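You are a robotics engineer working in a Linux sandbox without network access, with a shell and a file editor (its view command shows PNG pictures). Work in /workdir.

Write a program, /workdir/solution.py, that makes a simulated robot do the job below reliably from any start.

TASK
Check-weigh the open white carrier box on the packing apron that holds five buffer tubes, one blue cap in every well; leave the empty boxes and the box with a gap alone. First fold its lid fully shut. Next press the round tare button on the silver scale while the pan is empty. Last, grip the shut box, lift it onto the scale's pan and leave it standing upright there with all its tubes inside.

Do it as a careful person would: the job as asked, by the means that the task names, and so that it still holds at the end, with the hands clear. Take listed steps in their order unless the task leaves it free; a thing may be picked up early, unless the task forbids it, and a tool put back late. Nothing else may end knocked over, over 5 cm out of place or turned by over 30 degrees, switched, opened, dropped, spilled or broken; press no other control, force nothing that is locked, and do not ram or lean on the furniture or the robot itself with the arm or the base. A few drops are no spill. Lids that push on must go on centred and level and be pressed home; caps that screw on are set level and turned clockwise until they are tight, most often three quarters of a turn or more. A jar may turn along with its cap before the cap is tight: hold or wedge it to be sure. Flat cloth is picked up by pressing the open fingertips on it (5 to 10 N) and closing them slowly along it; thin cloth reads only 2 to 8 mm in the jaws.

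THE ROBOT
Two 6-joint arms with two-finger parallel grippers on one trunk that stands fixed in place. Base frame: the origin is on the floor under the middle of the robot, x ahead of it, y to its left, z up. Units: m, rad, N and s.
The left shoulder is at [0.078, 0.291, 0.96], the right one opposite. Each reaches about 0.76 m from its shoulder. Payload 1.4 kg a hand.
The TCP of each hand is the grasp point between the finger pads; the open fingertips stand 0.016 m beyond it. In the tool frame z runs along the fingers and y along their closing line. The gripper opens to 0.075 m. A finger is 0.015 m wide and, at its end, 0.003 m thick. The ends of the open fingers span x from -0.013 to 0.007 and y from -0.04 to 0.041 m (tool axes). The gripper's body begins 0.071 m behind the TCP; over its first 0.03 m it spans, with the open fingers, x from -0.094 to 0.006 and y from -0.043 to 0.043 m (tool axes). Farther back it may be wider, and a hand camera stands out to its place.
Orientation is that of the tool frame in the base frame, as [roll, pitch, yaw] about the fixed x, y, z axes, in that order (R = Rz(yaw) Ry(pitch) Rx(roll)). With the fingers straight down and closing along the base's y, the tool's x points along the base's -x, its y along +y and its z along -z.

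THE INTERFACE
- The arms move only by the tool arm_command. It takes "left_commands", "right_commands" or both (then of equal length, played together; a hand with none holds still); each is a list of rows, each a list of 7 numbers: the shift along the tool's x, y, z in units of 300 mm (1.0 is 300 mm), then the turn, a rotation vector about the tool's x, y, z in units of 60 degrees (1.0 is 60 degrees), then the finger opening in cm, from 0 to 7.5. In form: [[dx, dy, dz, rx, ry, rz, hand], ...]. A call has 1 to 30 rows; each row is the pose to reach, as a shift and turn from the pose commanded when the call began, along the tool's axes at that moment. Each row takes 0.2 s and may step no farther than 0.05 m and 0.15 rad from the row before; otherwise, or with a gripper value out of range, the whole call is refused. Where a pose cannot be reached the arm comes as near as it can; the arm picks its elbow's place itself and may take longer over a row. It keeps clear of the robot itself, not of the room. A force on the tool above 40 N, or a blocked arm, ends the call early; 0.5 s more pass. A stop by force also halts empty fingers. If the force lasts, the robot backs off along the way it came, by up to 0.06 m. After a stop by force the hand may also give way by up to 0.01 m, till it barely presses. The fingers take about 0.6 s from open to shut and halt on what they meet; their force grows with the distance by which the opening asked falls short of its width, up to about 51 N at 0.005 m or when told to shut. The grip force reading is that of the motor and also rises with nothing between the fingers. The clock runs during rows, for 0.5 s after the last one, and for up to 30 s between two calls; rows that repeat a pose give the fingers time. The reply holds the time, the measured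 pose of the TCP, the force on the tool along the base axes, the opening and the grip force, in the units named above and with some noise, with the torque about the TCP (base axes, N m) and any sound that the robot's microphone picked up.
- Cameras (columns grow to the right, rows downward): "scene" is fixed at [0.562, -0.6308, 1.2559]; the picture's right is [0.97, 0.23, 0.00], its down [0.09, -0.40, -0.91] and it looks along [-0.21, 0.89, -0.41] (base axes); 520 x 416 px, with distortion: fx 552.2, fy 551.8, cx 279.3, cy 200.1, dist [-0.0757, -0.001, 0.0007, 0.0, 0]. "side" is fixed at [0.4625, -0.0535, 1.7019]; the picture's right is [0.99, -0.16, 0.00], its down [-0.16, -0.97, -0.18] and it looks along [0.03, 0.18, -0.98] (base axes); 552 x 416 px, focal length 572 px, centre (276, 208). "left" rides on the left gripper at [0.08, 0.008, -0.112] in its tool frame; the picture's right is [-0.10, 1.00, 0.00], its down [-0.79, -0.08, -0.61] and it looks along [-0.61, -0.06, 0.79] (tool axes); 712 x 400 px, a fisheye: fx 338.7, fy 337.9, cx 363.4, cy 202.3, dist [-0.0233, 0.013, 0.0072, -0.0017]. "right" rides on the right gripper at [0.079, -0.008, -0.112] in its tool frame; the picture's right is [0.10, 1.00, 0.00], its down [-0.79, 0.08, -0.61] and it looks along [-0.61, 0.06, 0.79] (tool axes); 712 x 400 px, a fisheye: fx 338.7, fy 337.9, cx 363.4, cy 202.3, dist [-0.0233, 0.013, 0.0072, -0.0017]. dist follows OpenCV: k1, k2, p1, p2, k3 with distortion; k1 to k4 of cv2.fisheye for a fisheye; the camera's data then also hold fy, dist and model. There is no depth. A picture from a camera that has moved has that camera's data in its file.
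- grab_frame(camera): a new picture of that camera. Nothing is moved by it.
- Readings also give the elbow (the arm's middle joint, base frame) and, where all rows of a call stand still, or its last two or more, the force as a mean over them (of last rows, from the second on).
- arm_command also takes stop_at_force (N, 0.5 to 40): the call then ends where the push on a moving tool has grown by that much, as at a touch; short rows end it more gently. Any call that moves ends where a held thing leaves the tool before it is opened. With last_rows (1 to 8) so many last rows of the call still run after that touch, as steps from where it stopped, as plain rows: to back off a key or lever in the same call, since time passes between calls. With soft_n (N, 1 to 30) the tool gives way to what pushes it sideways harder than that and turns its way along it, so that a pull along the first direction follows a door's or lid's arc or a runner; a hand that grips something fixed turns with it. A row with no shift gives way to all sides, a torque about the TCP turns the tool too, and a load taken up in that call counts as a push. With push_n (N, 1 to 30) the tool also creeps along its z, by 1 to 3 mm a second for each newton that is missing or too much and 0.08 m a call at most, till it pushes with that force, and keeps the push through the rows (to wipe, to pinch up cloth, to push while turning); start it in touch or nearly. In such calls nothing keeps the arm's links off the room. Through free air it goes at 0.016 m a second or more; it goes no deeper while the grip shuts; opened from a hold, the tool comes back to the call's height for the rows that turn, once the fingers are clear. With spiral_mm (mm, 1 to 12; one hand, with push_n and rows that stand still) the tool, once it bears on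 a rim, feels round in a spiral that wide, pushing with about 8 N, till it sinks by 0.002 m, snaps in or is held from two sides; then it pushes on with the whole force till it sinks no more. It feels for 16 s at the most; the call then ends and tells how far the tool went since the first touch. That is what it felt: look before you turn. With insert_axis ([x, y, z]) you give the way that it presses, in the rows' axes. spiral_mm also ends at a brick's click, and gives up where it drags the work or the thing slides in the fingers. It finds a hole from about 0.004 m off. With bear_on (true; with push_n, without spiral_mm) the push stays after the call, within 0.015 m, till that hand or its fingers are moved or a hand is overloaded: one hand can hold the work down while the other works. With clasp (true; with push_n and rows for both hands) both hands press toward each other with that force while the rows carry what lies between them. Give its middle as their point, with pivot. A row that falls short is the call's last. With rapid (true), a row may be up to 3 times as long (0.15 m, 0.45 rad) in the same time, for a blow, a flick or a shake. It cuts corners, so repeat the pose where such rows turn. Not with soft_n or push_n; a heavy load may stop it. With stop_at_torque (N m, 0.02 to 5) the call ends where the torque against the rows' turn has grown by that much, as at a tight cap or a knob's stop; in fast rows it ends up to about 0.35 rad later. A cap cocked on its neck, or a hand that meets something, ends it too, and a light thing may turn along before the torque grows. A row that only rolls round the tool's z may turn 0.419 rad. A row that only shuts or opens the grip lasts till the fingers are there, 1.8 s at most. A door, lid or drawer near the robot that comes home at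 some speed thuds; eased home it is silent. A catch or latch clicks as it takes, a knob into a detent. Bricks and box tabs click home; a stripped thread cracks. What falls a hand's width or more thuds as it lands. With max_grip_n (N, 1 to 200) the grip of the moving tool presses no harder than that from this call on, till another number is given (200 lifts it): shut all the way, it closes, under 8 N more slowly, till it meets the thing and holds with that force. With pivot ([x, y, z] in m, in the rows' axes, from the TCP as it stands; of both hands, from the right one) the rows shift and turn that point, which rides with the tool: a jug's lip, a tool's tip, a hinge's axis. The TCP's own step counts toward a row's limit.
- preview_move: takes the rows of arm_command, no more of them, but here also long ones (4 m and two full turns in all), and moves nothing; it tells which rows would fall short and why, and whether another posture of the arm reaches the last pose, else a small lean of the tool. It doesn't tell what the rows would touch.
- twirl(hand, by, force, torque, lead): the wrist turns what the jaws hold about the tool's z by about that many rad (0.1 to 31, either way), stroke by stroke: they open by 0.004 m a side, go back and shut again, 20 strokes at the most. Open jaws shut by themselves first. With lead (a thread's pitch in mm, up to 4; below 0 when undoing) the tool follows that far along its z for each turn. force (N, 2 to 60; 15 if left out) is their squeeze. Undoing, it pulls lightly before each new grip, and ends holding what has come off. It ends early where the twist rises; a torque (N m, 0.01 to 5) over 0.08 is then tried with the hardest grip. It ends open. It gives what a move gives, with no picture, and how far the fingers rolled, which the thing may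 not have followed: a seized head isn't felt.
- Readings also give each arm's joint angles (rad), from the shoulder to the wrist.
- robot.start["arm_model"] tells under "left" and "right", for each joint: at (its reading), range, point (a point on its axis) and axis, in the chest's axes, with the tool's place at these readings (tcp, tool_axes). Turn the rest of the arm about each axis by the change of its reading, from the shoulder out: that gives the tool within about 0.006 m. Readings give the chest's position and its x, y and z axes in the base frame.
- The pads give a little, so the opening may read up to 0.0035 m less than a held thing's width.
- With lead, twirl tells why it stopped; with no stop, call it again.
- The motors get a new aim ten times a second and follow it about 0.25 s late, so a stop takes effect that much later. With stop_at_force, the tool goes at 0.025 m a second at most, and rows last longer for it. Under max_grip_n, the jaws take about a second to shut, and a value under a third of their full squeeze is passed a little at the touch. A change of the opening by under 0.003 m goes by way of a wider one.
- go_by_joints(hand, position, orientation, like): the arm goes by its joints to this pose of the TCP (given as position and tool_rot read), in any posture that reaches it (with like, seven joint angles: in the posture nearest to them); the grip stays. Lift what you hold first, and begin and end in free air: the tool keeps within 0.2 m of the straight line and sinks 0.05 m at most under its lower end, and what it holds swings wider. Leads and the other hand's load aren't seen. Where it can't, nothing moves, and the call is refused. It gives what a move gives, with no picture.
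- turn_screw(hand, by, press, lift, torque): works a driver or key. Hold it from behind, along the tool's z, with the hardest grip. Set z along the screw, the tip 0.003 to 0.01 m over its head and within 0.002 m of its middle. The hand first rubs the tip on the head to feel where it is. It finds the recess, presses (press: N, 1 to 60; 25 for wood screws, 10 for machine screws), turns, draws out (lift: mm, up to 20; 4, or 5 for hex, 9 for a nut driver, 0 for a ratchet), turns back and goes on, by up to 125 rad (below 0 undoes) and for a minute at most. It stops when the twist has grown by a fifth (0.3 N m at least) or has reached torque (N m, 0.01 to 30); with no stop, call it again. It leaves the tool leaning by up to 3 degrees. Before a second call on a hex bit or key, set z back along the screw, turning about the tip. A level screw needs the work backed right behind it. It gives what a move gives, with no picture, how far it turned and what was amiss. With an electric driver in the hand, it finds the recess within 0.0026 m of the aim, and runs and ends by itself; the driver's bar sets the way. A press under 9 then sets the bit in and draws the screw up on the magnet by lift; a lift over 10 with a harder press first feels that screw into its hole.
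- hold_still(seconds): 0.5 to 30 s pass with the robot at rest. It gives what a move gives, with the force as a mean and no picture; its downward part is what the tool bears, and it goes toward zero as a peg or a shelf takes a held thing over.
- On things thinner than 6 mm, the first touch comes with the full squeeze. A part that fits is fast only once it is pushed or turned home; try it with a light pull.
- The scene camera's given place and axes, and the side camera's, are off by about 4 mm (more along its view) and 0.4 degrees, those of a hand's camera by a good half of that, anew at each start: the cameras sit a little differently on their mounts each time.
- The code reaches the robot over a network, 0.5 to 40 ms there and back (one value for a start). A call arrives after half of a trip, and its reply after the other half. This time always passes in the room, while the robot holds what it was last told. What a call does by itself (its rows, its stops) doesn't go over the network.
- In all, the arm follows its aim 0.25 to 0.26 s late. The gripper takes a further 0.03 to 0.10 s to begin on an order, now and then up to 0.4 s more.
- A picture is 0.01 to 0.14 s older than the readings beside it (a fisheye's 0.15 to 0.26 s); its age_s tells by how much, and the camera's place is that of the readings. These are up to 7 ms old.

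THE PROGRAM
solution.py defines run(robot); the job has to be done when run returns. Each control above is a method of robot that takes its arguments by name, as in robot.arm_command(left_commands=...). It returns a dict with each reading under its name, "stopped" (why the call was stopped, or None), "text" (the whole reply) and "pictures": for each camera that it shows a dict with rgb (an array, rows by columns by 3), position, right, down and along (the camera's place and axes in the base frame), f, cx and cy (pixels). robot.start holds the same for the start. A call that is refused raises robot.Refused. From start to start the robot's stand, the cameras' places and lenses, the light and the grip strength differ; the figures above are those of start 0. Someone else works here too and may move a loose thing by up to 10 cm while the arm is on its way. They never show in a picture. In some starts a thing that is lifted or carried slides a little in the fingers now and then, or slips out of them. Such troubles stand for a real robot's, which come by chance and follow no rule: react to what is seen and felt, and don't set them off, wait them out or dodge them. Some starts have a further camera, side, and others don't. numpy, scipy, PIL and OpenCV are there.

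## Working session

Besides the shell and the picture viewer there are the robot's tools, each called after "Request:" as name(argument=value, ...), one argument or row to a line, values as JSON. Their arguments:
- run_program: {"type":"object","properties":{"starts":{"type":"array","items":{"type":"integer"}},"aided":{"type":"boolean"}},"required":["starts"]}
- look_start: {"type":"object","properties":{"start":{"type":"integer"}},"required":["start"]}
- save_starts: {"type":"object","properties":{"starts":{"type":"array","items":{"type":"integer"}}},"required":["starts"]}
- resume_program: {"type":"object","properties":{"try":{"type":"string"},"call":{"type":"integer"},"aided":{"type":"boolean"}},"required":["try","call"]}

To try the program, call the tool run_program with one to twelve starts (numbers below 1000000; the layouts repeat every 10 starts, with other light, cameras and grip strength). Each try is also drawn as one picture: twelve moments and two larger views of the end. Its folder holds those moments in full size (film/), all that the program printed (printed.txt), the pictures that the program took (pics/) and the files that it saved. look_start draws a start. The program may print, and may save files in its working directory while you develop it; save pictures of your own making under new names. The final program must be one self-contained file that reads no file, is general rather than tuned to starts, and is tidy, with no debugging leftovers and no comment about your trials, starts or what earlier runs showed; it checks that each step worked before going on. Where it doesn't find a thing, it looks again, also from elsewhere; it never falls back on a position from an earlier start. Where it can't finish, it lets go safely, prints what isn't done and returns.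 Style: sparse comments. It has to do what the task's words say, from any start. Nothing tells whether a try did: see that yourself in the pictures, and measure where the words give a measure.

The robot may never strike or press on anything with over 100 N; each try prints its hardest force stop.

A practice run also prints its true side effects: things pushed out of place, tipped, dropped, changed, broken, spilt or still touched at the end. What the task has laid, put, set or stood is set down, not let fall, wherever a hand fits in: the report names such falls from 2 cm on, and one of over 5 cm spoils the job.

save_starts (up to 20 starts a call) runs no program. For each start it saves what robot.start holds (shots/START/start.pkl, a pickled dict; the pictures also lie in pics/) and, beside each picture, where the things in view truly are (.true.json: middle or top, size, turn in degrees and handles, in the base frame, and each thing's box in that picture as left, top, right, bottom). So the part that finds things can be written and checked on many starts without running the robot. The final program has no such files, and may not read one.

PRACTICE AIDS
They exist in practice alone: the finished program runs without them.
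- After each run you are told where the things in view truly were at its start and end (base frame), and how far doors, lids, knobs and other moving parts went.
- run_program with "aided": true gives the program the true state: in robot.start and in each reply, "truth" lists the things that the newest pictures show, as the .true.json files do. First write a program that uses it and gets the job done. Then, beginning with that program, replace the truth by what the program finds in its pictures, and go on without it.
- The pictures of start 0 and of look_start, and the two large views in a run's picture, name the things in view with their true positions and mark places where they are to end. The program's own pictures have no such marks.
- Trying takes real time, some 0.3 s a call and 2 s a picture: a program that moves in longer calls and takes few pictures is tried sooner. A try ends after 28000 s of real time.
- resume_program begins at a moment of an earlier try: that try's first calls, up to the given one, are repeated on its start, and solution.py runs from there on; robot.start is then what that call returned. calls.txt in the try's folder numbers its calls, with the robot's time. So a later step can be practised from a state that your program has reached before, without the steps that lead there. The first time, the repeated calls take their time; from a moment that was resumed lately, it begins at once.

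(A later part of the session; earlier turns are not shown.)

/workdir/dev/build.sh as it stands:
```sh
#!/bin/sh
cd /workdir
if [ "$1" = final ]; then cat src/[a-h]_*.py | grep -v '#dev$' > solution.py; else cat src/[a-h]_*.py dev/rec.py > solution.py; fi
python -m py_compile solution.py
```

```bash
cd /workdir && dev/build.sh && cat dev/v.py dev/show.py dev/trace.py dev/crop.py
```

```text
import sys,glob,pickle,time
import numpy as np
np.set_printoptions(precision=1,suppress=True,linewidth=170)
for _f in sorted(glob.glob('/workdir/src/[a-f]_*.py')): exec(compile(open(_f).read(),_f,'exec'))
def drawfit(view,f,**k): return draw(view,f.outline,f.pose,np.where(f.weight>0,f.support,-1),**k)
def draw(view,outline,pose,sup=None,size=200,k=2,centre=None):
    c=view.project(pose(outline.points).reshape(-1,3).mean(0) if centre is None else centre); o=np.round(c-size/2).astype(int)
    M=np.float32([[k,0,-k*o[0]+(k-1)/2],[0,k,-k*o[1]+(k-1)/2]])
    im=cv2.warpAffine(view.rgb[...,::-1].astype(np.uint8),M,(size*k,size*k),flags=cv2.INTER_CUBIC)
    uv=(view.project(pose(outline.points))-o)*k+(k-1)/2
    for i,u in enumerate(uv):
        s=1 if sup is None else sup[i]
        if s<0: continue
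        cv2.polylines(im,[(u*16).astype(np.int32)],False,(0,255*float(s),255*float(1-s)),1,cv2.LINE_AA,4)
    return im
def label(im,t):
    im=np.ascontiguousarray(im); cv2.putText(im,t,(3,14),0,.45,(0,0,0),3); cv2.putText(im,t,(3,14),0,.45,(0,255,255),1); return im
def sheet(ims,cols,out='/workdir/dev/s.png'):
    ims=ims+[ims[0]*0]*(-len(ims)%cols)
    cv2.imwrite(out,np.vstack([np.hstack(ims[i:i+cols]) for i in range(0,len(ims),cols)]))
def tp(r,side): return Pose(r[side+'_position'],Rotation.from_euler('xyz',r[side+'_tool_rot']).as_matrix())
def load(run):
    L=pickle.load(open(run if '/' in run else f'/workdir/runs/{run}/log.pkl','rb'))
    for r in L:
        r=r[2] if isinstance(r,tuple) else r
        for p in r.get('pictures',{}).values():
            if isinstance(p['rgb'],bytes): p['rgb']=cv2.imdecode(np.frombuffer(p['rgb'],np.uint8),1)
    return L
def views(path,calls=None):
    """all pictures of a log as (camera, View, state), hand cameras mount-corrected and masked"""
    L=load(path); L=[x[2] if isinstance(x,tuple) else x for x in L]; st={}; out=[]; sh={'left':[],'right':[]}
    for k,r in enumerate(L):
        st={**st,**r}; st['call']=k
        for n,pic in r.get('pictures',{}).items():
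            if calls is not None and k not in calls and not (n in sh and len(sh[n])<3): continue
            v=View(pic)
            if calls is None or k in calls: out.append((n,v,st))
            if n in sh and st[n+'_opening']>.07 and k and len(sh[n])<3:
                s=mount_shift(v,tp(st,n),st[n+'_opening'])
                if s is not None: sh[n].append(s)
    for n,v,st in out:
        if n in sh:
            T=tp(st,n)
            if sh[n]: v.eye=v.eye+T.R@np.median(sh[n],0)
            mask_gripper(v,T,st[n+'_opening'])
    return out
from v import *
# show.py cols u0 v0 w h k run:call,call ... : fixed window of pictures
cols,u0,v0,w,h=map(int,sys.argv[1:6]); k=float(sys.argv[6]); ims=[]
for a in sys.argv[7:]:
    run,calls=a.split(':'); calls=[int(c) for c in calls.split(',')]
    L=load(run)
    for c in calls:
        for n,p in L[c][2]['pictures'].items():
            im=np.zeros((h,w,3),np.uint8); x=np.asarray(p['rgb'])[v0:v0+h,u0:u0+w,::-1]; im[:x.shape[0],:x.shape[1]]=x
            ims.append(label(cv2.resize(im,None,fx=k,fy=k,interpolation=cv2.INTER_CUBIC),f'{run}:{c}{n}'))
sheet(ims,cols)
from v import *
exec(open('/workdir/src/g_hand.py').read())
run,side,a,b=sys.argv[1],sys.argv[2],int(sys.argv[3]),int(sys.argv[4])
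L=load(run); st=L[0][2]; ch=Chain(st,side); aim=tp(st,side); q=ch.solve(aim)
for k,(n,kw,r) in enumerate(L):
    if n=='arm_command' and side+'_commands' in kw:
        row=np.array(kw[side+'_commands'][-1]); aim=Pose(aim(row[:3]*.3),aim.R@rot(row[3:6]*np.radians(60)))
        if r['stopped']: aim=tp(r,side)
    elif n!='hold_still': continue
    P=tp(r,side); q1=ch.solve(P); qa=ch.solve(aim)
    if a<=k<=b: print(k,n[:4],len(kw.get(side+'_commands',[])),'aim',aim.p*1e3,'at',P.p*1e3,'dq',np.round((q1-q)*1e3).astype(int),'lag',np.round((qa-q1)*1e3).astype(int),'F',np.array(r[side+'_force']),r.get('heard',''),r['stopped'] or '')
    q=q1
from v import *
# crop.py run calls... : crops about the fingertip
run=sys.argv[1]; size=int(sys.argv[2]); k=int(sys.argv[3]); cols=int(sys.argv[4]); calls=[int(a) for a in sys.argv[5:]]
ims=[]
for n,v,st in views(f'/workdir/runs/{run}/log.pkl'):
    if st['call'] in calls and n in('left','right'):
        c=v.project(tp(st,n)([.007,0,.016])); o=np.round(c-size/2).astype(int)
        M=np.float32([[k,0,-k*o[0]],[0,k,-k*o[1]]])
        ims.append(label(cv2.warpAffine(v.rgb[...,::-1].astype(np.uint8),M,(size*k,size*k),flags=cv2.INTER_CUBIC),f"{st['call']}{n}"))
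sheet(ims,cols)
```

Request:
run_program(
  starts=[3,4,5,6,7,8,9,10],
  aided=true,
)

```text
start 3: the program ran to its end; ended at 135 s after 150 calls; force stops 0; side effects: none; picture: runs/010_start3/film.png
truly, at the start (base frame, m): box lid middle [0.6, 0.167, 0.883], turned to 120.0 degrees (shut 0.0, open 115.0); check scale tare button middle [0.512, -0.095, 0.839], slid to -0.0 (shut 0.0, open 0.002); carrier box middle [0.6, 0.15, 0.845], turned 0.0 degrees; check scale pan top [0.588, -0.05, 0.838], turned -90.0 degrees; packed small tube middle [0.57, 0.15, 0.845], turned 0.0 degrees; packed small tube middle [0.585, 0.15, 0.845], turned 37.0 degrees; check scale middle [0.57, -0.05, 0.829], turned -90.0 degrees; packed small tube middle [0.6, 0.15, 0.845], turned 74.0 degrees; packed small tube middle [0.615, 0.15, 0.845], turned 111.0 degrees; packed small tube middle [0.63, 0.15, 0.845], turned 148.0 degrees
truly, at the end (base frame, m): box lid middle [0.582, -0.051, 0.889], turned to -0.0 degrees (shut 0.0, open 115.0); check scale tare button middle [0.512, -0.095, 0.839], slid to -0.0 (shut 0.0, open 0.002); carrier box middle [0.584, -0.05, 0.863], turned -57.0 degrees; check scale pan top [0.588, -0.05, 0.838], turned -90.0 degrees; packed small tube middle [0.584, -0.05, 0.863], turned 17.0 degrees; packed small tube middle [0.592, -0.062, 0.863], turned 55.0 degrees; packed small tube middle [0.601, -0.075, 0.863], turned 91.0 degrees; packed small tube middle [0.576, -0.037, 0.863], turned -19.0 degrees; packed small tube middle [0.568, -0.025, 0.863], turned -57.0 degrees; check scale middle [0.57, -0.05, 0.829], turned -90.0 degrees
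truly, parts that move: box lid turns from 0 (shut) to 115 (open) degrees: 120 at the start, -0 to 120 on the way, -0 at the end; check scale tare button slides from 0 (shut) to 2 (open) mm: -0 at the start, -0 to 1.8 on the way, -0 at the end; box lid turns from 0 (shut) to 115 (open) degrees: 120 at the start, 22.7 to 120 on the way, 22.7 at the end; box lid turns from 0 (shut) to 115 (open) degrees: 120 at the start, 120 to 120 on the way, 120 at the end; top drawer slides from 0 (shut) to 340 (open) mm: 0 at the start, 0 to 0 on the way, 0 at the end; box lid turns from 0 (shut) to 115 (open) degrees: 120 at the start, 120 to 120 on the way, 120 at the end; box lid turns from 0 (shut) to 115 (open) degrees: 18.3 at the start, 18.3 to 18.3 on the way, 18.3 at the end; box lid turns from 0 (shut) to 115 (open) degrees: 14.5 at the start, 8.8 to 14.5 on the way, 8.8 at the end

start 4: the program ran to its end; ended at 142 s after 168 calls; force stops 0; side effects: none; picture: runs/010_start4/film.png
truly, at the start (base frame, m): box lid middle [0.55, 0.067, 0.883], turned to 120.0 degrees (shut 0.0, open 115.0); check scale tare button middle [0.462, -0.195, 0.839], slid to -0.0 (shut 0.0, open 0.002); carrier box middle [0.55, 0.05, 0.845], turned 0.0 degrees; check scale pan top [0.538, -0.15, 0.838], turned -90.0 degrees; check scale middle [0.52, -0.15, 0.829], turned -90.0 degrees; packed small tube middle [0.52, 0.05, 0.845], turned 0.0 degrees; packed small tube middle [0.535, 0.05, 0.845], turned 37.0 degrees; packed small tube middle [0.55, 0.05, 0.845], turned 74.0 degrees; packed small tube middle [0.565, 0.05, 0.845], turned 111.0 degrees; packed small tube middle [0.58, 0.05, 0.845], turned 148.0 degrees; loose small tube middle [0.64,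 -0.102, 0.826], turned 1.0 degrees; racked small tube middle [0.669, -0.174, 0.846], turned -147.0 degrees; racked small tube middle [0.671, -0.2, 0.846], turned -124.0 degrees; racked small tube middle [0.672, -0.226, 0.846], turned -101.0 degrees; racked small tube middle [0.673, -0.252, 0.846], turned -78.0 degrees; racked small tube middle [0.675, -0.278, 0.846], turned -55.0 degrees
truly, at the end (base frame, m): box lid middle [0.541, -0.152, 0.889], turned to -0.0 degrees (shut 0.0, open 115.0); check scale tare button middle [0.462, -0.195, 0.839], slid to -0.0 (shut 0.0, open 0.002); carrier box middle [0.54, -0.151, 0.863], turned 55.0 degrees; check scale pan top [0.538, -0.15, 0.838], turned -90.0 degrees; packed small tube middle [0.522, -0.175, 0.863], turned 46.0 degrees; packed small tube middle [0.532, -0.163, 0.863], turned 85.0 degrees; packed small tube middle [0.54, -0.151, 0.863], turned 125.0 degrees; check scale middle [0.52, -0.15, 0.829], turned -90.0 degrees; packed small tube middle [0.549, -0.139, 0.863], turned 164.0 degrees; packed small tube middle [0.558, -0.126, 0.863], turned -157.0 degrees; racked small tube middle [0.672, -0.226, 0.846], turned -101.0 degrees; racked small tube middle [0.671, -0.2, 0.846], turned -124.0 degrees; racked small tube middle [0.673, -0.252, 0.846], turned -78.0 degrees; racked small tube middle [0.669, -0.174, 0.846], turned -147.0 degrees; racked small tube middle [0.675, -0.278, 0.846], turned -55.0 degrees; loose small tube middle [0.64, -0.102, 0.826], turned 1.0 degrees
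truly, parts that move: box lid turns from 0 (shut) to 115 (open) degrees: 120 at the start, -0 to 120 on the way, -0 at the end; check scale tare button slides from 0 (shut) to 2 (open) mm: -0 at the start, -0 to 2 on the way, -0 at the end; box lid turns from 0 (shut) to 115 (open) degrees: 120 at the start, 120 to 120 on the way, 120 at the end; box lid turns from 0 (shut) to 115 (open) degrees: 120 at the start, 120 to 120 on the way, 120 at the end; top drawer slides from 0 (shut) to 340 (open) mm: 0 at the start, 0 to 0 on the way, 0 at the end; check button slides from 0 (shut) to 4 (open) mm: -0 at the start, -0 to -0 on the way, -0 at the end; box lid turns from 0 (shut) to 115 (open) degrees: 120 at the start, 120 to 120 on the way, 120 at the end; box lid turns from 0 (shut) to 115 (open) degrees: 109.1 at the start, 22.3 to 109.1 on the way, 22.3 at the end

start 5: the program ran to its end; ended at 131 s after 147 calls; force stops 0; side effects: none; picture: runs/010_start5/film.png
truly, at the start (base frame, m): box lid middle [0.55, 0.117, 0.883], turned to 120.0 degrees (shut 0.0, open 115.0); check scale tare button middle [0.462, -0.145, 0.839], slid to -0.0 (shut 0.0, open 0.002); carrier box middle [0.55, 0.1, 0.845], turned 0.0 degrees; check scale pan top [0.538, -0.1, 0.838], turned -90.0 degrees; packed small tube middle [0.52, 0.1, 0.845], turned 0.0 degrees; packed small tube middle [0.535, 0.1, 0.845], turned 37.0 degrees; packed small tube middle [0.55, 0.1, 0.845], turned 74.0 degrees; check scale middle [0.52, -0.1, 0.829], turned -90.0 degrees; packed small tube middle [0.565, 0.1, 0.845], turned 111.0 degrees; packed small tube middle [0.58, 0.1, 0.845], turned 148.0 degrees; top drawer middle [0.492, 0.14, 0.655], slid to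 0.0 (shut 0.0, open 0.34); box lid middle [0.702, 0.147, 0.883], turned to 120.0 degrees (shut 0.0, open 115.0); loose small tube middle [0.64, -0.052, 0.826], turned 1.0 degrees; carrier box middle [0.685, 0.145, 0.845], turned -82.0 degrees
truly, at the end (base frame, m): box lid middle [0.537, -0.101, 0.889], turned to 0.0 degrees (shut 0.0, open 115.0); check scale tare button middle [0.462, -0.145, 0.839], slid to -0.0 (shut 0.0, open 0.002); carrier box middle [0.539, -0.1, 0.863], turned -56.0 degrees; check scale pan top [0.538, -0.1, 0.838], turned -90.0 degrees; packed small tube middle [0.531, -0.087, 0.863], turned -19.0 degrees; packed small tube middle [0.539, -0.099, 0.863], turned 17.0 degrees; packed small tube middle [0.522, -0.074, 0.863], turned -56.0 degrees; packed small tube middle [0.548, -0.112, 0.863], turned 55.0 degrees; packed small tube middle [0.556, -0.125, 0.863], turned 91.0 degrees; check scale middle [0.52, -0.1, 0.829], turned -90.0 degrees; racked small tube middle [0.675, -0.228, 0.846], turned -55.0 degrees; racked small tube middle [0.673, -0.202, 0.846], turned -78.0 degrees; racked small tube middle [0.672, -0.176, 0.846], turned -101.0 degrees; racked small tube middle [0.671, -0.15, 0.846], turned -124.0 degrees; top drawer middle [0.492, 0.14, 0.655], slid to 0.0 (shut 0.0, open 0.34); racked small tube middle [0.669, -0.124, 0.846], turned -147.0 degrees
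truly, parts that move: box lid turns from 0 (shut) to 115 (open) degrees: 120 at the start, 27.8 to 120 on the way, 27.8 at the end; check scale tare button slides from 0 (shut) to 2 (open) mm: -0 at the start, -0 to 1.6 on the way, -0 at the end; top drawer slides from 0 (shut) to 340 (open) mm: 0 at the start, 0 to 0 on the way, 0 at the end; box lid turns from 0 (shut) to 115 (open) degrees: 120 at the start, 120 to 120 on the way, 120 at the end; box lid turns from 0 (shut) to 115 (open) degrees: 120 at the start, -0 to 120 on the way, 0 at the end; box lid turns from 0 (shut) to 115 (open) degrees: 120 at the start, 120 to 120 on the way, 120 at the end; box lid turns from 0 (shut) to 115 (open) degrees: 17.8 at the start, 17.7 to 17.8 on the way, 17.7 at the end; box lid turns from 0 (shut) to 115 (open) degrees: 10.5 at the start, 10.5 to 10.5 on the way, 10.5 at the end

start 6: the program ran to its end; ended at 49 s after 61 calls; force stops 0; side effects: box/lid is still touched; picture: runs/010_start6/film.png
truly, at the start (base frame, m): box lid middle [0.6, 0.167, 0.883], turned to 120.0 degrees (shut 0.0, open 115.0); check scale tare button middle [0.512, -0.095, 0.839], slid to -0.0 (shut 0.0, open 0.002); carrier box middle [0.6, 0.15, 0.845], turned 0.0 degrees; check scale pan top [0.588, -0.05, 0.838], turned -90.0 degrees; packed small tube middle [0.57, 0.15, 0.845], turned 0.0 degrees; packed small tube middle [0.585, 0.15, 0.845], turned 37.0 degrees; check scale middle [0.57, -0.05, 0.829], turned -90.0 degrees; packed small tube middle [0.6, 0.15, 0.845], turned 74.0 degrees; packed small tube middle [0.615, 0.15, 0.845], turned 111.0 degrees; packed small tube middle [0.63, 0.15, 0.845], turned 148.0 degrees
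truly, at the end (base frame, m): box lid middle [0.6, 0.155, 0.876], turned to 18.6 degrees (shut 0.0, open 115.0); check scale tare button middle [0.512, -0.095, 0.839], slid to -0.0 (shut 0.0, open 0.002); carrier box middle [0.6, 0.15, 0.847], turned 2.0 degrees; check scale pan top [0.588, -0.05, 0.838], turned -90.0 degrees; packed small tube middle [0.6, 0.151, 0.847], turned 75.0 degrees; packed small tube middle [0.585, 0.15, 0.847], turned 38.0 degrees; packed small tube middle [0.615, 0.151, 0.847], turned 114.0 degrees; packed small tube middle [0.57, 0.15, 0.847], turned 2.0 degrees; packed small tube middle [0.631, 0.152, 0.847], turned 151.0 degrees; carrier box middle [0.735, 0.195, 0.845], turned -82.0 degrees; box lid middle [0.752, 0.197, 0.883], turned to 120.0 degrees (shut 0.0, open 115.0); carrier box middle [0.75, 0.05, 0.851], turned -90.0 degrees; loose small tube middle [0.69, -0.002, 0.826], turned 1.0 degrees; box lid middle [0.767, 0.05, 0.889], turned to 120.0 degrees (shut 0.0, open 115.0); check scale middle [0.57, -0.05, 0.829], turned -90.0 degrees; packed small tube middle [0.812, 0.15, 0.845], turned 52.0 degrees
truly, parts that move: box lid turns from 0 (shut) to 115 (open) degrees: 120 at the start, 120 to 120 on the way, 120 at the end; check scale tare button slides from 0 (shut) to 2 (open) mm: -0 at the start, -0 to -0 on the way, -0 at the end; box lid turns from 0 (shut) to 115 (open) degrees: 120 at the start, 120 to 120 on the way, 120 at the end; box lid turns from 0 (shut) to 115 (open) degrees: 120 at the start, 120 to 120 on the way, 120 at the end; top drawer slides from 0 (shut) to 340 (open) mm: 0 at the start, 0 to 0 on the way, 0 at the end; box lid turns from 0 (shut) to 115 (open) degrees: 120 at the start, 120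 to 120 on the way, 120 at the end; box lid turns from 0 (shut) to 115 (open) degrees: 125.4 at the start, 125.4 to 125.6 on the way, 125.6 at the end; box lid turns from 0 (shut) to 115 (open) degrees: 120.9 at the start, 120.9 to 120.9 on the way, 120.9 at the end
Not done: the box is not where it was

start 7: the program ran to its end; ended at 104 s after 117 calls; force stops 0; side effects: box is still touched; box/lid is still touched; picture: runs/010_start7/film.png
truly, at the start (base frame, m): box lid middle [0.55, 0.067, 0.883], turned to 120.0 degrees (shut 0.0, open 115.0); check scale tare button middle [0.462, -0.195, 0.839], slid to -0.0 (shut 0.0, open 0.002); carrier box middle [0.55, 0.05, 0.845], turned 0.0 degrees; check scale pan top [0.538, -0.15, 0.838], turned -90.0 degrees; packed small tube middle [0.52, 0.05, 0.845], turned 0.0 degrees; packed small tube middle [0.535, 0.05, 0.845], turned 37.0 degrees; check scale middle [0.52, -0.15, 0.829], turned -90.0 degrees; packed small tube middle [0.55, 0.05, 0.845], turned 74.0 degrees; packed small tube middle [0.565, 0.05, 0.845], turned 111.0 degrees; packed small tube middle [0.58, 0.05, 0.845], turned 148.0 degrees; top drawer middle [0.492, 0.09, 0.655], slid to 0.0 (shut 0.0, open 0.34); loose small tube middle [0.64, -0.102, 0.826], turned 1.0 degrees
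truly, at the end (base frame, m): box lid middle [0.544, -0.09, 0.907], turned to -0.0 degrees (shut 0.0, open 115.0); check scale tare button middle [0.462, -0.195, 0.839], slid to -0.0 (shut 0.0, open 0.002); carrier box middle [0.543, -0.088, 0.882], turned 37.0 degrees; check scale pan top [0.538, -0.15, 0.838], turned -90.0 degrees; packed small tube middle [0.543, -0.088, 0.882], turned 110.0 degrees; packed small tube middle [0.555, -0.079, 0.882], turned 148.0 degrees; packed small tube middle [0.531, -0.097, 0.882], turned 74.0 degrees; packed small tube middle [0.567, -0.07, 0.882], turned -175.0 degrees; packed small tube middle [0.519, -0.106, 0.881], turned 37.0 degrees; check scale middle [0.52, -0.15, 0.829], turned -90.0 degrees; loose small tube middle [0.64, -0.102, 0.826], turned 1.0 degrees; racked small tube middle [0.669, -0.174, 0.846], turned -147.0 degrees; carrier box middle [0.7, -0.05, 0.851], turned -90.0 degrees; racked small tube middle [0.671, -0.2, 0.846], turned -124.0 degrees; box lid middle [0.717, -0.05, 0.889], turned to 120.0 degrees (shut 0.0, open 115.0); racked small tube middle [0.697, -0.198, 0.846], turned -9.0 degrees
truly, parts that move: box lid turns from 0 (shut) to 115 (open) degrees: 120 at the start, -0 to 120 on the way, -0 at the end; check scale tare button slides from 0 (shut) to 2 (open) mm: -0 at the start, -0 to 2 on the way, -0 at the end; top drawer slides from 0 (shut) to 340 (open) mm: 0 at the start, 0 to 0 on the way, 0 at the end; box lid turns from 0 (shut) to 115 (open) degrees: 120 at the start, 120 to 120 on the way, 120 at the end; box lid turns from 0 (shut) to 115 (open) degrees: 120 at the start, 120 to 120 on the way, 120 at the end; check button slides from 0 (shut) to 4 (open) mm: -0 at the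 start, -0 to -0 on the way, -0 at the end; box lid turns from 0 (shut) to 115 (open) degrees: 120 at the start, 120 to 120 on the way, 120 at the end; box lid turns from 0 (shut) to 115 (open) degrees: 120.8 at the start, 120.8 to 120.8 on the way, 120.8 at the end
Not done: the scale is not where it was

start 8: the program ran to its end; ended at 138 s after 151 calls; force stops 0; side effects: none; picture: runs/010_start8/film.png
truly, at the start (base frame, m): box lid middle [0.55, 0.117, 0.883], turned to 120.0 degrees (shut 0.0, open 115.0); check scale tare button middle [0.462, -0.145, 0.839], slid to -0.0 (shut 0.0, open 0.002); carrier box middle [0.55, 0.1, 0.845], turned 0.0 degrees; check scale pan top [0.538, -0.1, 0.838], turned -90.0 degrees; check scale middle [0.52, -0.1, 0.829], turned -90.0 degrees; packed small tube middle [0.52, 0.1, 0.845], turned 0.0 degrees; packed small tube middle [0.535, 0.1, 0.845], turned 37.0 degrees; packed small tube middle [0.55, 0.1, 0.845], turned 74.0 degrees; packed small tube middle [0.565, 0.1, 0.845], turned 111.0 degrees; packed small tube middle [0.58, 0.1, 0.845], turned 148.0 degrees; loose small tube middle [0.64, -0.052, 0.826], turned 1.0 degrees
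truly, at the end (base frame, m): box lid middle [0.534, -0.101, 0.889], turned to -0.0 degrees (shut 0.0, open 115.0); check scale tare button middle [0.462, -0.145, 0.839], slid to -0.0 (shut 0.0, open 0.002); carrier box middle [0.536, -0.1, 0.863], turned -56.0 degrees; check scale pan top [0.538, -0.1, 0.838], turned -90.0 degrees; packed small tube middle [0.527, -0.087, 0.863], turned -18.0 degrees; packed small tube middle [0.536, -0.099, 0.863], turned 19.0 degrees; packed small tube middle [0.519, -0.074, 0.863], turned -56.0 degrees; packed small tube middle [0.544, -0.111, 0.863], turned 54.0 degrees; packed small tube middle [0.553, -0.124, 0.863], turned 93.0 degrees; check scale middle [0.52, -0.1, 0.829], turned -90.0 degrees; racked small tube middle [0.675, -0.228, 0.846], turned -55.0 degrees; racked small tube middle [0.673, -0.202, 0.846], turned -78.0 degrees; racked small tube middle [0.672, -0.176, 0.846], turned -101.0 degrees; racked small tube middle [0.671, -0.15, 0.846], turned -124.0 degrees; racked small tube middle [0.669, -0.124, 0.846], turned -147.0 degrees; top drawer middle [0.492, 0.14, 0.655], slid to 0.0 (shut 0.0, open 0.34)
truly, parts that move: box lid turns from 0 (shut) to 115 (open) degrees: 120 at the start, -0 to 120 on the way, -0 at the end; check scale tare button slides from 0 (shut) to 2 (open) mm: -0 at the start, -0 to 1.3 on the way, -0 at the end; box lid turns from 0 (shut) to 115 (open) degrees: 120 at the start, 113.2 to 120 on the way, 113.2 at the end; box lid turns from 0 (shut) to 115 (open) degrees: 120 at the start, 120 to 120 on the way, 120 at the end; top drawer slides from 0 (shut) to 340 (open) mm: 0 at the start, 0 to 0 on the way, 0 at the end; box lid turns from 0 (shut) to 115 (open) degrees: 120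 at the start, 120 to 120 on the way, 120 at the end; box lid turns from 0 (shut) to 115 (open) degrees: 102.3 at the start, 27.6 to 102.3 on the way, 27.6 at the end; box lid turns from 0 (shut) to 115 (open) degrees: 18.7 at the start, 18.6 to 18.7 on the way, 18.6 at the end

start 9: the program ran to its end; ended at 128 s after 147 calls; force stops 0; side effects: none; picture: runs/010_start9/film.png
truly, at the start (base frame, m): box lid middle [0.55, 0.067, 0.883], turned to 120.0 degrees (shut 0.0, open 115.0); check scale tare button middle [0.462, -0.195, 0.839], slid to -0.0 (shut 0.0, open 0.002); carrier box middle [0.55, 0.05, 0.845], turned 0.0 degrees; check scale pan top [0.538, -0.15, 0.838], turned -90.0 degrees; packed small tube middle [0.52, 0.05, 0.845], turned 0.0 degrees; check scale middle [0.52, -0.15, 0.829], turned -90.0 degrees; packed small tube middle [0.535, 0.05, 0.845], turned 37.0 degrees; packed small tube middle [0.55, 0.05, 0.845], turned 74.0 degrees; packed small tube middle [0.565, 0.05, 0.845], turned 111.0 degrees; packed small tube middle [0.58, 0.05, 0.845], turned 148.0 degrees; loose small tube middle [0.64, -0.102, 0.826], turned 1.0 degrees; top drawer middle [0.492, 0.09, 0.655], slid to 0.0 (shut 0.0, open 0.34)
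truly, at the end (base frame, m): box lid middle [0.543, -0.155, 0.889], turned to -0.0 degrees (shut 0.0, open 115.0); check scale tare button middle [0.462, -0.195, 0.839], slid to -0.0 (shut 0.0, open 0.002); carrier box middle [0.541, -0.153, 0.863], turned 55.0 degrees; check scale pan top [0.538, -0.15, 0.838], turned -90.0 degrees; packed small tube middle [0.524, -0.178, 0.863], turned 55.0 degrees; packed small tube middle [0.533, -0.166, 0.863], turned 92.0 degrees; packed small tube middle [0.541, -0.153, 0.863], turned 129.0 degrees; check scale middle [0.52, -0.15, 0.829], turned -90.0 degrees; packed small tube middle [0.55, -0.141, 0.863], turned 167.0 degrees; packed small tube middle [0.558, -0.128, 0.863], turned -156.0 degrees; racked small tube middle [0.672, -0.226, 0.846], turned -101.0 degrees; racked small tube middle [0.671, -0.2, 0.846], turned -124.0 degrees; racked small tube middle [0.673, -0.252, 0.846], turned -78.0 degrees; racked small tube middle [0.669, -0.174, 0.846], turned -147.0 degrees; racked small tube middle [0.675, -0.278, 0.846], turned -55.0 degrees; loose small tube middle [0.64, -0.102, 0.826], turned 1.0 degrees
truly, parts that move: box lid turns from 0 (shut) to 115 (open) degrees: 120 at the start, -0 to 120 on the way, -0 at the end; check scale tare button slides from 0 (shut) to 2 (open) mm: -0 at the start, -0 to 2 on the way, -0 at the end; top drawer slides from 0 (shut) to 340 (open) mm: 0 at the start, 0 to 0 on the way, 0 at the end; box lid turns from 0 (shut) to 115 (open) degrees: 120 at the start, 118.7 to 120 on the way, 118.7 at the end; box lid turns from 0 (shut) to 115 (open) degrees: 120 at the start, 120 to 120 on the way, 120 at the end; check button slides from 0 (shut) to 4 (open) mm: -0 at the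 start, -0 to -0 on the way, -0 at the end; box lid turns from 0 (shut) to 115 (open) degrees: 120 at the start, 120 to 120 on the way, 120 at the end; box lid turns from 0 (shut) to 115 (open) degrees: 118.6 at the start, 118.6 to 118.6 on the way, 118.6 at the end

start 10: the program ran to its end; ended at 210 s after 250 calls; force stops 0; side effects: none; picture: runs/010_start10/film.png
truly, at the start (base frame, m): box lid middle [0.6, 0.167, 0.883], turned to 120.0 degrees (shut 0.0, open 115.0); check scale tare button middle [0.512, -0.095, 0.839], slid to -0.0 (shut 0.0, open 0.002); carrier box middle [0.6, 0.15, 0.845], turned 0.0 degrees; check scale pan top [0.588, -0.05, 0.838], turned -90.0 degrees; check scale middle [0.57, -0.05, 0.829], turned -90.0 degrees; red-capped old-lot tube middle [0.73, -0.281, 0.83], turned -101.0 degrees; steel tray middle [0.735, -0.285, 0.828], turned -95.0 degrees; loose small tube middle [0.735, -0.311, 0.83], turned -78.0 degrees; loose small tube middle [0.736, -0.245, 0.83], turned -113.0 degrees; racked small tube middle [0.725, -0.178, 0.846], turned -55.0 degrees; racked small tube middle [0.723, -0.152, 0.846], turned -78.0 degrees; racked small tube middle [0.722, -0.126, 0.846], turned -101.0 degrees; print button middle [0.713, -0.515, 0.9], slid to -0.0 (shut 0.0, open 0.004); racked small tube middle [0.721, -0.1, 0.846], turned -124.0 degrees; tube rack middle [0.735, -0.125, 0.831], turned -87.0 degrees; racked small tube middle [0.749, -0.15, 0.846], turned 37.0 degrees
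truly, at the end (base frame, m): box lid middle [0.604, -0.055, 0.902], turned to 90.5 degrees (shut 0.0, open 115.0); check scale tare button middle [0.512, -0.095, 0.839], slid to -0.0 (shut 0.0, open 0.002); carrier box middle [0.596, -0.062, 0.863], turned -46.0 degrees; check scale pan top [0.588, -0.05, 0.838], turned -90.0 degrees; packed small tube middle [0.574, -0.04, 0.863], turned -45.0 degrees; packed small tube middle [0.584, -0.051, 0.863], turned -5.0 degrees; packed small tube middle [0.596, -0.062, 0.863], turned 31.0 degrees; packed small tube middle [0.607, -0.073, 0.863], turned 64.0 degrees; check scale middle [0.57, -0.05, 0.829], turned -90.0 degrees; packed small tube middle [0.616, -0.084, 0.863], turned 97.0 degrees; top drawer middle [0.542, 0.19, 0.655], slid to 0.0 (shut 0.0, open 0.34)
truly, parts that move: box lid turns from 0 (shut) to 115 (open) degrees: 120 at the start, 90.4 to 129 on the way, 90.5 at the end; check scale tare button slides from 0 (shut) to 2 (open) mm: -0 at the start, -0 to 1.2 on the way, -0 at the end; print button slides from 0 (shut) to 4 (open) mm: -0 at the start, -0 to -0 on the way, -0 at the end; box lid turns from 0 (shut) to 115 (open) degrees: 120 at the start, 120 to 120 on the way, 120 at the end; box lid turns from 0 (shut) to 115 (open) degrees: 120 at the start, 120 to 120 on the way, 120 at the end; top drawer slides from 0 (shut) to 340 (open) mm: 0 at the start, 0 to 0 on the way, 0 at the end; box lid turns from 0 (shut) to 115 (open) degrees: 120 at the start, 120 to 120 on the way, 120 at the end; box lid turns from 0 (shut) to 115 (open) degrees: 120 at the start, 120 to 120 on the way, 120 at the end
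```

```bash
cd /workdir && cat runs/010_start6/notes.txt | cut -c1-170; echo; cat runs/010_start10/notes.txt | cut -c1-170 | head -60; echo; tail -12 runs/010_start7/notes.txt | cut -c1-170
```

```text
  4 open? 0.11 ((0.79 0.70 0.00) (0.75 0.23 0.00)) [19.6 19.6 19.7 19.9 20. ] [594 157 859][ 2  4 -2] 
  4 swing left 40 
  7 box 120 0.81 gap 50.7 d [ 1.2  5.  -5.3] [0.4 0.1 1.5] | lid 120.0 [600 150 845] 0 0
 11 box 120 0.76 gap 42.5 d [-1.4 -1.1 -0.7] [ 0.1  0.1 -0.1] | lid 120.0 [600 150 845] 0 0
 14 box 120 0.80 gap 44.4 d [ 2.1 -2.8 -1.4] [-0.9 -0.9 -0.5] | lid 120.0 [600 150 845] 0 0
 17 box 120 0.82 gap 46.9 d [-1.6 -2.7  1.3] [0.8 0.4 0. ] | lid 125.6 [600 147 845] 0 0
 20 box 115 0.78 gap 47.4 d [-1.1 -3.1  1.3] [0.5 0.3 0.2] | lid 120.9 [600 146 845] 0 0
 23 box 100 0.79 gap 49.0 d [-0.2 -3.7  0.8] [ 0.2 -0.1  0.5] | lid 118.3 [600 145 845] 0 0
 26 box 90 0.71 gap 49.7 d [-1.6 -7.7  1.4] [-0.5 -0.   1. ] | lid 111.4 [599 141 845] 1 0
 29 box 80 0.70 gap 49.6 d [-0.3 -8.8  0.7] [ 0.4 -0.3  1. ] | lid 106.7 [599 140 845] 1 0
 32 box 70 0.69 gap 49.8 d [ 1.7 -7.9 -0.2] [ 0.6 -0.9  1. ] | lid 90.0 [599 140 845] 1 0
 35 box 50 0.57 gap 67.5 d [ 7.9 -6.2 -0.6] [-1.2  0.4  1.1] | lid 76.9 [599 140 845] 1 0
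 38 box 30 0.55 gap 45.6 d [ 9.8 -3.9 -0.6] [-3.7  0.4  1.3] | lid 65.3 [599 140 845] 1 0
 42 box 30 0.64 gap 50.9 d [ 0.6 -6.3  3.9] [-1.1 -3.8  1. ] | lid 64.7 [599 140 845] 1 0
 42 tuck left 35 
 45 box 50 0.63 gap 45.3 d [-5.7 -0.7  1.3] [ 1.9  1.9 -0.2] | lid 64.7 [599 140 845] 1 0
 48 box 50 0.59 gap 50.6 d [3.1 3.7 0.4] [-3.2  1.1  0.5] | lid 54.4 [599 142 846] 1 3
 53 push [ 0.1 -2.3  9.9] [-0.5  0.7 -6.8]  
 55 box 50 0.54 gap 25.9 d [ 1.4  7.3 -1.4] [-7.7  1.9  1. ] | lid 25.9 [600 148 847] 2 11
 56 push [ 0.5 -2.1  7.6] [-0.9  0.5 -8.5]  
 58 box 25 0.48 gap 24.8 d [-3.   7.3  4.7] [-6.  -2.2  1.4] | lid 22.4 [600 149 847] 2 12
 59 push [ 1.  -2.3  4.1] [-1.3  0.7 -9. ]  
 61 box 25 0.34 gap 21.2 d [ 8.5 10.1 -3.8] [ 0.9 -2.8 -0.2] | lid 18.6 [600 150 847] 2 14

  5 open? 0.13 ((0.70 0.05 0.00) (0.72 0.16 0.00)) [17.1 17.6 17.3 17.5 17.3] [616 134 873][ -5   0 178] 
  5 swing left 40 
  8 box 120 0.65 gap 26.2 d [  5.2 -11.8  15.4] [-0.2  0.2  0.3] | lid 120.0 [600 150 845] 0 0
 12 box 120 0.74 gap 20.2 d [-0.3  0.9  1. ] [-0.6  0.  -0. ] | lid 120.0 [600 150 845] 0 0
 15 box 120 0.73 gap 26.0 d [ 0.1 -1.4 -0.2] [ 0.4 -0.2  0. ] | lid 120.0 [600 150 845] 0 0
 18 box 120 0.76 gap 31.5 d [-0.2 -1.1  1. ] [0.4 0.1 0. ] | lid 120.0 [600 150 845] 0 0
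 21 box 115 0.68 gap 31.0 d [-0.3 -1.2  1. ] [0.3 0.1 0. ] | lid 120.0 [600 150 845] 0 0
 24 box 100 0.61 gap 33.2 d [-0.4 -1.   0.8] [0.3 0.1 0.1] | lid 120.0 [600 150 845] 0 0
 27 box 90 0.59 gap 34.0 d [-0.2 -1.3  0.8] [0.1 0.  0. ] | lid 120.0 [600 150 845] 0 0
 30 box 80 0.55 gap 34.2 d [ 0.  -1.   0.6] [-0.  -0.2  0. ] | lid 120.0 [600 150 845] 0 0
 33 box 70 0.54 gap 28.9 d [-0.  -1.   0.1] [-0.1 -0.4  0. ] | lid 120.0 [600 150 845] 0 0
 36 box 50 0.50 gap 26.5 d [ 0.6 -1.4  6.9] [-0.4 -0.4 -0.1] | lid 120.0 [600 150 845] 0 0
 39 box 30 0.49 gap 21.8 d [-0.7 -1.  -1.1] [-0.2 -0.6  0.2] | lid 120.0 [600 150 845] 0 0
 43 box 30 0.59 gap 28.5 d [-0.5  3.3 -1.5] [ 0.1  0.1 -0.2] | lid 120.0 [600 150 845] 0 0
 43 tuck left 35 
 46 box 30 0.61 gap 31.3 d [ 2.9 -2.2  0. ] [ 1.8 -1.1  0.2] | lid 120.0 [600 150 845] 0 0
 49 box 30 0.62 gap 37.8 d [-4.5 -1.1 -8. ] [-3.4 -5.7 -0.3] | lid 120.0 [600 150 845] 0 0
 51 push [ 0.6 -2.3 10.6] [-1.1 -0.1 -7.6]  
 53 box 30 0.64 gap 38.7 d [ 6.5 -0.9  6.3] [3.5 6.5 0.1] | lid 120.0 [600 150 845] 0 0
 54 push [ 1.2 -2.3  6.9] [-0.6 -0.1 -7.9]  
 56 box 40 0.63 gap 24.5 d [ 2.8  2.1 -3.1] [ 0.5  1.1 -1.1] | lid 120.0 [600 150 845] 0 0
 57 push [ 0.  -1.7  4.7] [-1.7  0.5 -9.7]  
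 59 box 25 0.71 gap 42.1 d [ 5.4 -0.2  3.5] [2.7 4.8 0. ] | lid 120.0 [600 150 845] 0 0
 60 push [-2.8 -0.8  4.6] [ -4.3   1.5 -13.6]  
 62 box 40 0.68 gap 43.0 d [2.6 0.7 0.8] [ 2.3  2.3 -0.6] | lid 120.0 [601 150 845] 0 0
 63 push [-4.7 -0.4  4.6] [ -6.    1.9 -17.6]  
 65 box 45 0.67 gap 42.2 d [-0.9  2.3 -2.5] [ 1.3 -0.5 -1.2] | lid 120.0 [603 149 845] 0 0
 66 push [-5.9 -0.2  4.5] [ -7.    2.2 -21.4]  
 68 box 40 0.71 gap 43.5 d [0.3 0.8 2.4] [ 2.7  3.8 -0.1] | lid 120.0 [604 149 845] 0 0
 69 push [-8.4  0.5  3.8] [ -9.2   2.9 -24.7]  
 71 box 45 0.66 gap 44.9 d [-4.4  2.9 -2. ] [ 1.7  0.  -1.1] | lid 120.0 [607 148 845] 0 0
 72 push [-8.9  0.3  3.7] [ -9.7   2.7 -28.6]  
 74 box 45 0.65 gap 44.7 d [-5.   2.8 -1.8] [ 1.7  0.9 -0.9] | lid 120.0 [608 148 845] 0 0
 75 push [-12.4   1.4   4.1] [-12.9   3.9 -32.9]  
 77 box 45 0.63 gap 44.6 d [-7.7  3.4  0.3] [ 2.1  2.9 -0.4] | lid 120.1 [611 147 845] 0 0
 81 box 45 0.62 gap 44.1 d [-3.8  3.4  4. ] [3.7 0.1 2. ] | lid 120.1 [605 147 845] 1 0
 81 tuck left 35 
 84 box 45 0.66 gap 28.5 d [-0.9 -0.9 -0.7] [-1.5  0.1 -1.7] | lid 120.1 [605 147 845] 1 0
 87 box 45 0.64 gap 38.6 d [ 5.1 -3.   4.7] [2.7 6.4 0.7] | lid 120.1 [605 147 845] 1 0
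 90 push [ 1.7 -3.1  6.6] [0.9 0.3 5.4]  
 92 box 45 0.62 gap 18.8 d [ 1.7  1.9 -0.4] [-2.7  3.6  1. ] | lid 120.1 [605 147 845] 1 0
 93 push [ 0.8 -2.7  5.2] [0.1 0.7 2.8]  
 95 box 20 0.65 gap 33.2 d [-0.6  1.8 -0.7] [-1.8 -0.5  0.2] | lid 120.1 [605 147 845] 1 0
 96 push [ 1.4 -2.8  1.5] [0.7 0.6 2.5]  
 98 box 35 0.70 gap 35.1 d [-0.7  2.4 -0.6] [-3.2 -0.5  1.1] | lid 121.2 [605 147 845] 1 0
 99 push [ 0.4 -2.4 -0.6] [-0.2  1.   0.6]  
101 box 35 0.71 gap 35.9 d [-2.8  3.6 -3.2] [-2.4 -2.1 -0.4] | lid 124.7 [605 147 845] 1 0
102 push [-1.4 -1.5 -1.1] [-1.8  1.8 -2.9]  
104 box 35 0.71 gap 28.4 d [0.9 2.4 0.1] [-2.3  3.   1.3] | lid 124.7 [605 147 845] 1 0
105 push [-3.7 -0.9 -1.4] [-3.9  2.4 -6.5]  
107 box 30 0.58 gap 41.6 d [1.8 1.5 3.9] [-0.3  2.1  1.1] | lid 124.8 [608 146 845] 1 0
108 push [-6.5  0.3 -1.1] [ -6.4   3.6 -10.8]  
110 box 40 0.61 gap 42.3 d [-1.5  2.5  2.5] [-0.8  0.7  0.5] | lid 125.0 [611 145 845] 1 0
111 push [-8.1 -0.3 -1.7] [ -7.9   3.  -14.1]  
113 box 40 0.51 gap 44.6 d [-2.1  2.2  3.2] [0.7 0.7 0.7] | lid 125.7 [612 145 845] 1 0
114 push [-9.3 -0.4 -1.6] [ -9.    2.9 -18.2]  
116 box 45 0.61 gap 40.4 d [-11.5   6.   -4.4] [-2.9 -3.1 -0.9] | lid 126.4 [613 144 845] 1 0
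120 box 40 0.58 gap 39.6 d [-7.4  5.2 -5.3] [-1.6 -1.   0.5] | lid 129.0 [609 145 845] 1 0
120 tuck left 35 
123 box 40 0.59 gap 32.4 d [ 2.3 -2.5  2.4] [ 0.8 -0.7 -0.6] | lid 129.0 [609 145 845] 1 0

 93 box 0 0.77 gap 0.00 d [  5.9  15.8 -12.3] [ 1.8 -2.1 -5.8] | lid -0.0 [551  50 845] 0 0
 96 box 0 0.67 gap 0.10 d [0.1 2.1 0.7] [ 0.4 -0.1 -0.3] | lid -0.0 [551  50 845] 0 0
 99 box 0 0.63 gap 8.6 d [-1.1  2.9  0.8] [-0.1 -1.4  1.8] | lid -0.0 [551  50 845] 0 0
104 gripped 0.02 13.5 
106 box 0 0.52 gap 20.7 d [ 0.8  2.  -1.2] [0.1 1.3 0.5] | lid -0.0 [551  52 845] 1 0
109 box 0 0.52 gap 41.9 d [ 0.3 -0.3  0.3] [ 0.  -0.6 -0.1] | lid -0.0 [550  51 881] 1 0
109 carry 0 21.3 [-10.3   1.5 -12.6] 
112 box 0 0.48 gap 44.1 d [ 2.4  3.  -2.7] [-0.8  3.3  4.4] | lid 0.0 [545 -17 879] 19 1
112 carry 0.33 21.3 [-10.4   4.6  -9. ] 
115 box 0 0.42 gap 37.9 d [-1.9 -1.2  0.9] [ 0.7 -0.5 -0.3] | lid 0.0 [543 -88 882] 37 1
115 carry 0.66 21.3 [ -9.8   3.3 -10.9] 
117 scale 0.40 0.58 0.00 0.00 d [-8.3  9.7  3.9] [-1.5  0.8 -0.4] 
```

```bash
cd /workdir/dev && python show.py 3 180 0 360 330 1.4 010_start10:5,8,12,15,43,46 && python trace.py 010_start6 left 8 40
```

```text
8 arm_ 2 aim [600.7 199.4 923.5] at [595.9 200.7 925.8] dq [ -94  118 -114  -27  -28  -61] lag [  0  24 -32   5  -3  -5] F [-9.3  1.9 -1.7]  
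9 arm_ 1 aim [610.4 201.7 897. ] at [607.9 200.3 901.9] dq [ -4  60  -9 -58   1  -8] lag [ -5  17 -12  -2  -5  -7] F [-0.9  0.5  0.8]  
10 hold 0 aim [610.4 201.7 897. ] at [608.  200.5 901.9] dq [0 0 0 0 0 0] lag [ -4  17 -12  -2  -5  -7] F [-3.   0.9  0.5]  
12 arm_ 3 aim [603.2 195.8 872.7] at [604.8 197.9 882.2] dq [  6   7  62 -57   0   2] lag [ 5 16  6 -7  5  6] F [0.9 0.3 1.7]  
13 hold 0 aim [603.2 195.8 872.7] at [604.8 197.9 882.1] dq [0 0 0 0 0 0] lag [ 5 15  6 -6  5  6] F [ 0.5 -0.3  1.4]  
15 arm_ 4 aim [605.4 183.  871.3] at [605.7 185.3 877.9] dq [ 20  10   1 -17  -2  19] lag [  3   9   7 -12  -4   3] F [ 0.4 -0.7  1.3]  
16 hold 0 aim [605.4 183.  871.3] at [605.7 185.2 877.7] dq [0 0 0 0 0 0] lag [  2   9   7 -11  -5   3] F [-3.6  1.1 -0.3]  
18 arm_ 3 aim [606.6 179.  882.5] at [607.3 180.1 885. ] dq [  8   8 -43  34   2   6] lag [ 3  2  6 -5  5  6] F [-7.1  4.1 -1.5]  
19 hold 0 aim [606.6 179.  882.5] at [607.3 180.  885.1] dq [ 0  0 -1  1  0  0] lag [ 3  2  7 -6  4  5] F [-5.5  2.2 -1.4]  
21 arm_ 3 aim [607.  173.4 891.1] at [607.  175.9 888.9] dq [  9   2 -18  17   8  10] lag [  6   2 -11   9   7   8] F [-8.7  3.9 -1.7]  
22 hold 0 aim [607.  173.4 891.1] at [607.4 175.7 889.9] dq [ 1  0 -3  2  1  0] lag [ 5  2 -7  8  5  8] F [-4.4  1.6 -1.1]  
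24 arm_ 2 aim [606.  167.3 890.2] at [607.1 168.1 893.3] dq [ 14  13 -38  31   7  15] lag [2 4 2 1 2 4] F [-10.2   3.7  -1.2]  
25 hold 0 aim [606.  167.3 890.2] at [607.1 168.  893.5] dq [ 0  0 -1  1  0  0] lag [2 4 3 0 2 4] F [-4.7  1.9 -0.3]  
27 arm_ 2 aim [606.2 162.9 892.2] at [606.7 165.4 894.5] dq [ 5  0 -4  4  1  4] lag [  5  11 -14  11   1   5] F [-10.6   4.4  -1.4]  
28 hold 0 aim [606.2 162.9 892.2] at [606.8 165.3 894.7] dq [ 0  1 -2  1  0  0] lag [  4  11 -12  10   1   5] F [-6.3  3.4 -1. ]  
30 arm_ 2 aim [606.  157.4 891.9] at [606.7 158.9 896.1] dq [ 10   5 -14   7   0   8] lag [  5  19 -22  18   8   7] F [-6.8  3.  -1.2]  
31 hold 0 aim [606.  157.4 891.9] at [606.8 158.9 896.1] dq [ 0  1 -1  0  0  0] lag [  5  18 -21  18   8   7] F [-7.   2.7 -1.8]  
33 arm_ 2 aim [605.5 153.9 887.8] at [606.8 155.4 893.7] dq [  7  23 -37  27   6  10] lag [ 5 12 -1  2  9  7] F [-7.4  5.   0.6]  
34 hold 0 aim [605.5 153.9 887.8] at [606.8 155.4 893.9] dq [ 0  0 -1  1  0  0] lag [ 5 12  0  1  9  7] F [-3.4  2.4  0.3]  
36 arm_ 2 aim [604.7 150.9 881.2] at [607.1 151.9 891.5] dq [  6   1   9 -14   3   6] lag [  5  12  16 -11   9   6] F [ 3.5 -1.2  1.8]  
37 hold 0 aim [604.7 150.9 881.2] at [607.  151.9 891.2] dq [ 0 -1  2 -2  0  0] lag [ 5 12 13 -9  9  6] F [0.7 0.2 1.9]  
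39 arm_ 4 aim [604.7 150.9 912.5] at [605.1 151.8 910.9] dq [   1   19 -119  118    0    1] lag [ 4 -3  2  0  9  5] F [-7.6  3.2 -2.5]  
40 arm_ 2 aim [556.3 150.7 915.2] at [555.3 151.2 903.8] dq [  37 -246  462 -203   16   35] lag [  4 -25   6  -5  12   5] F [ 4.6 -1.2 -1.5]  
```

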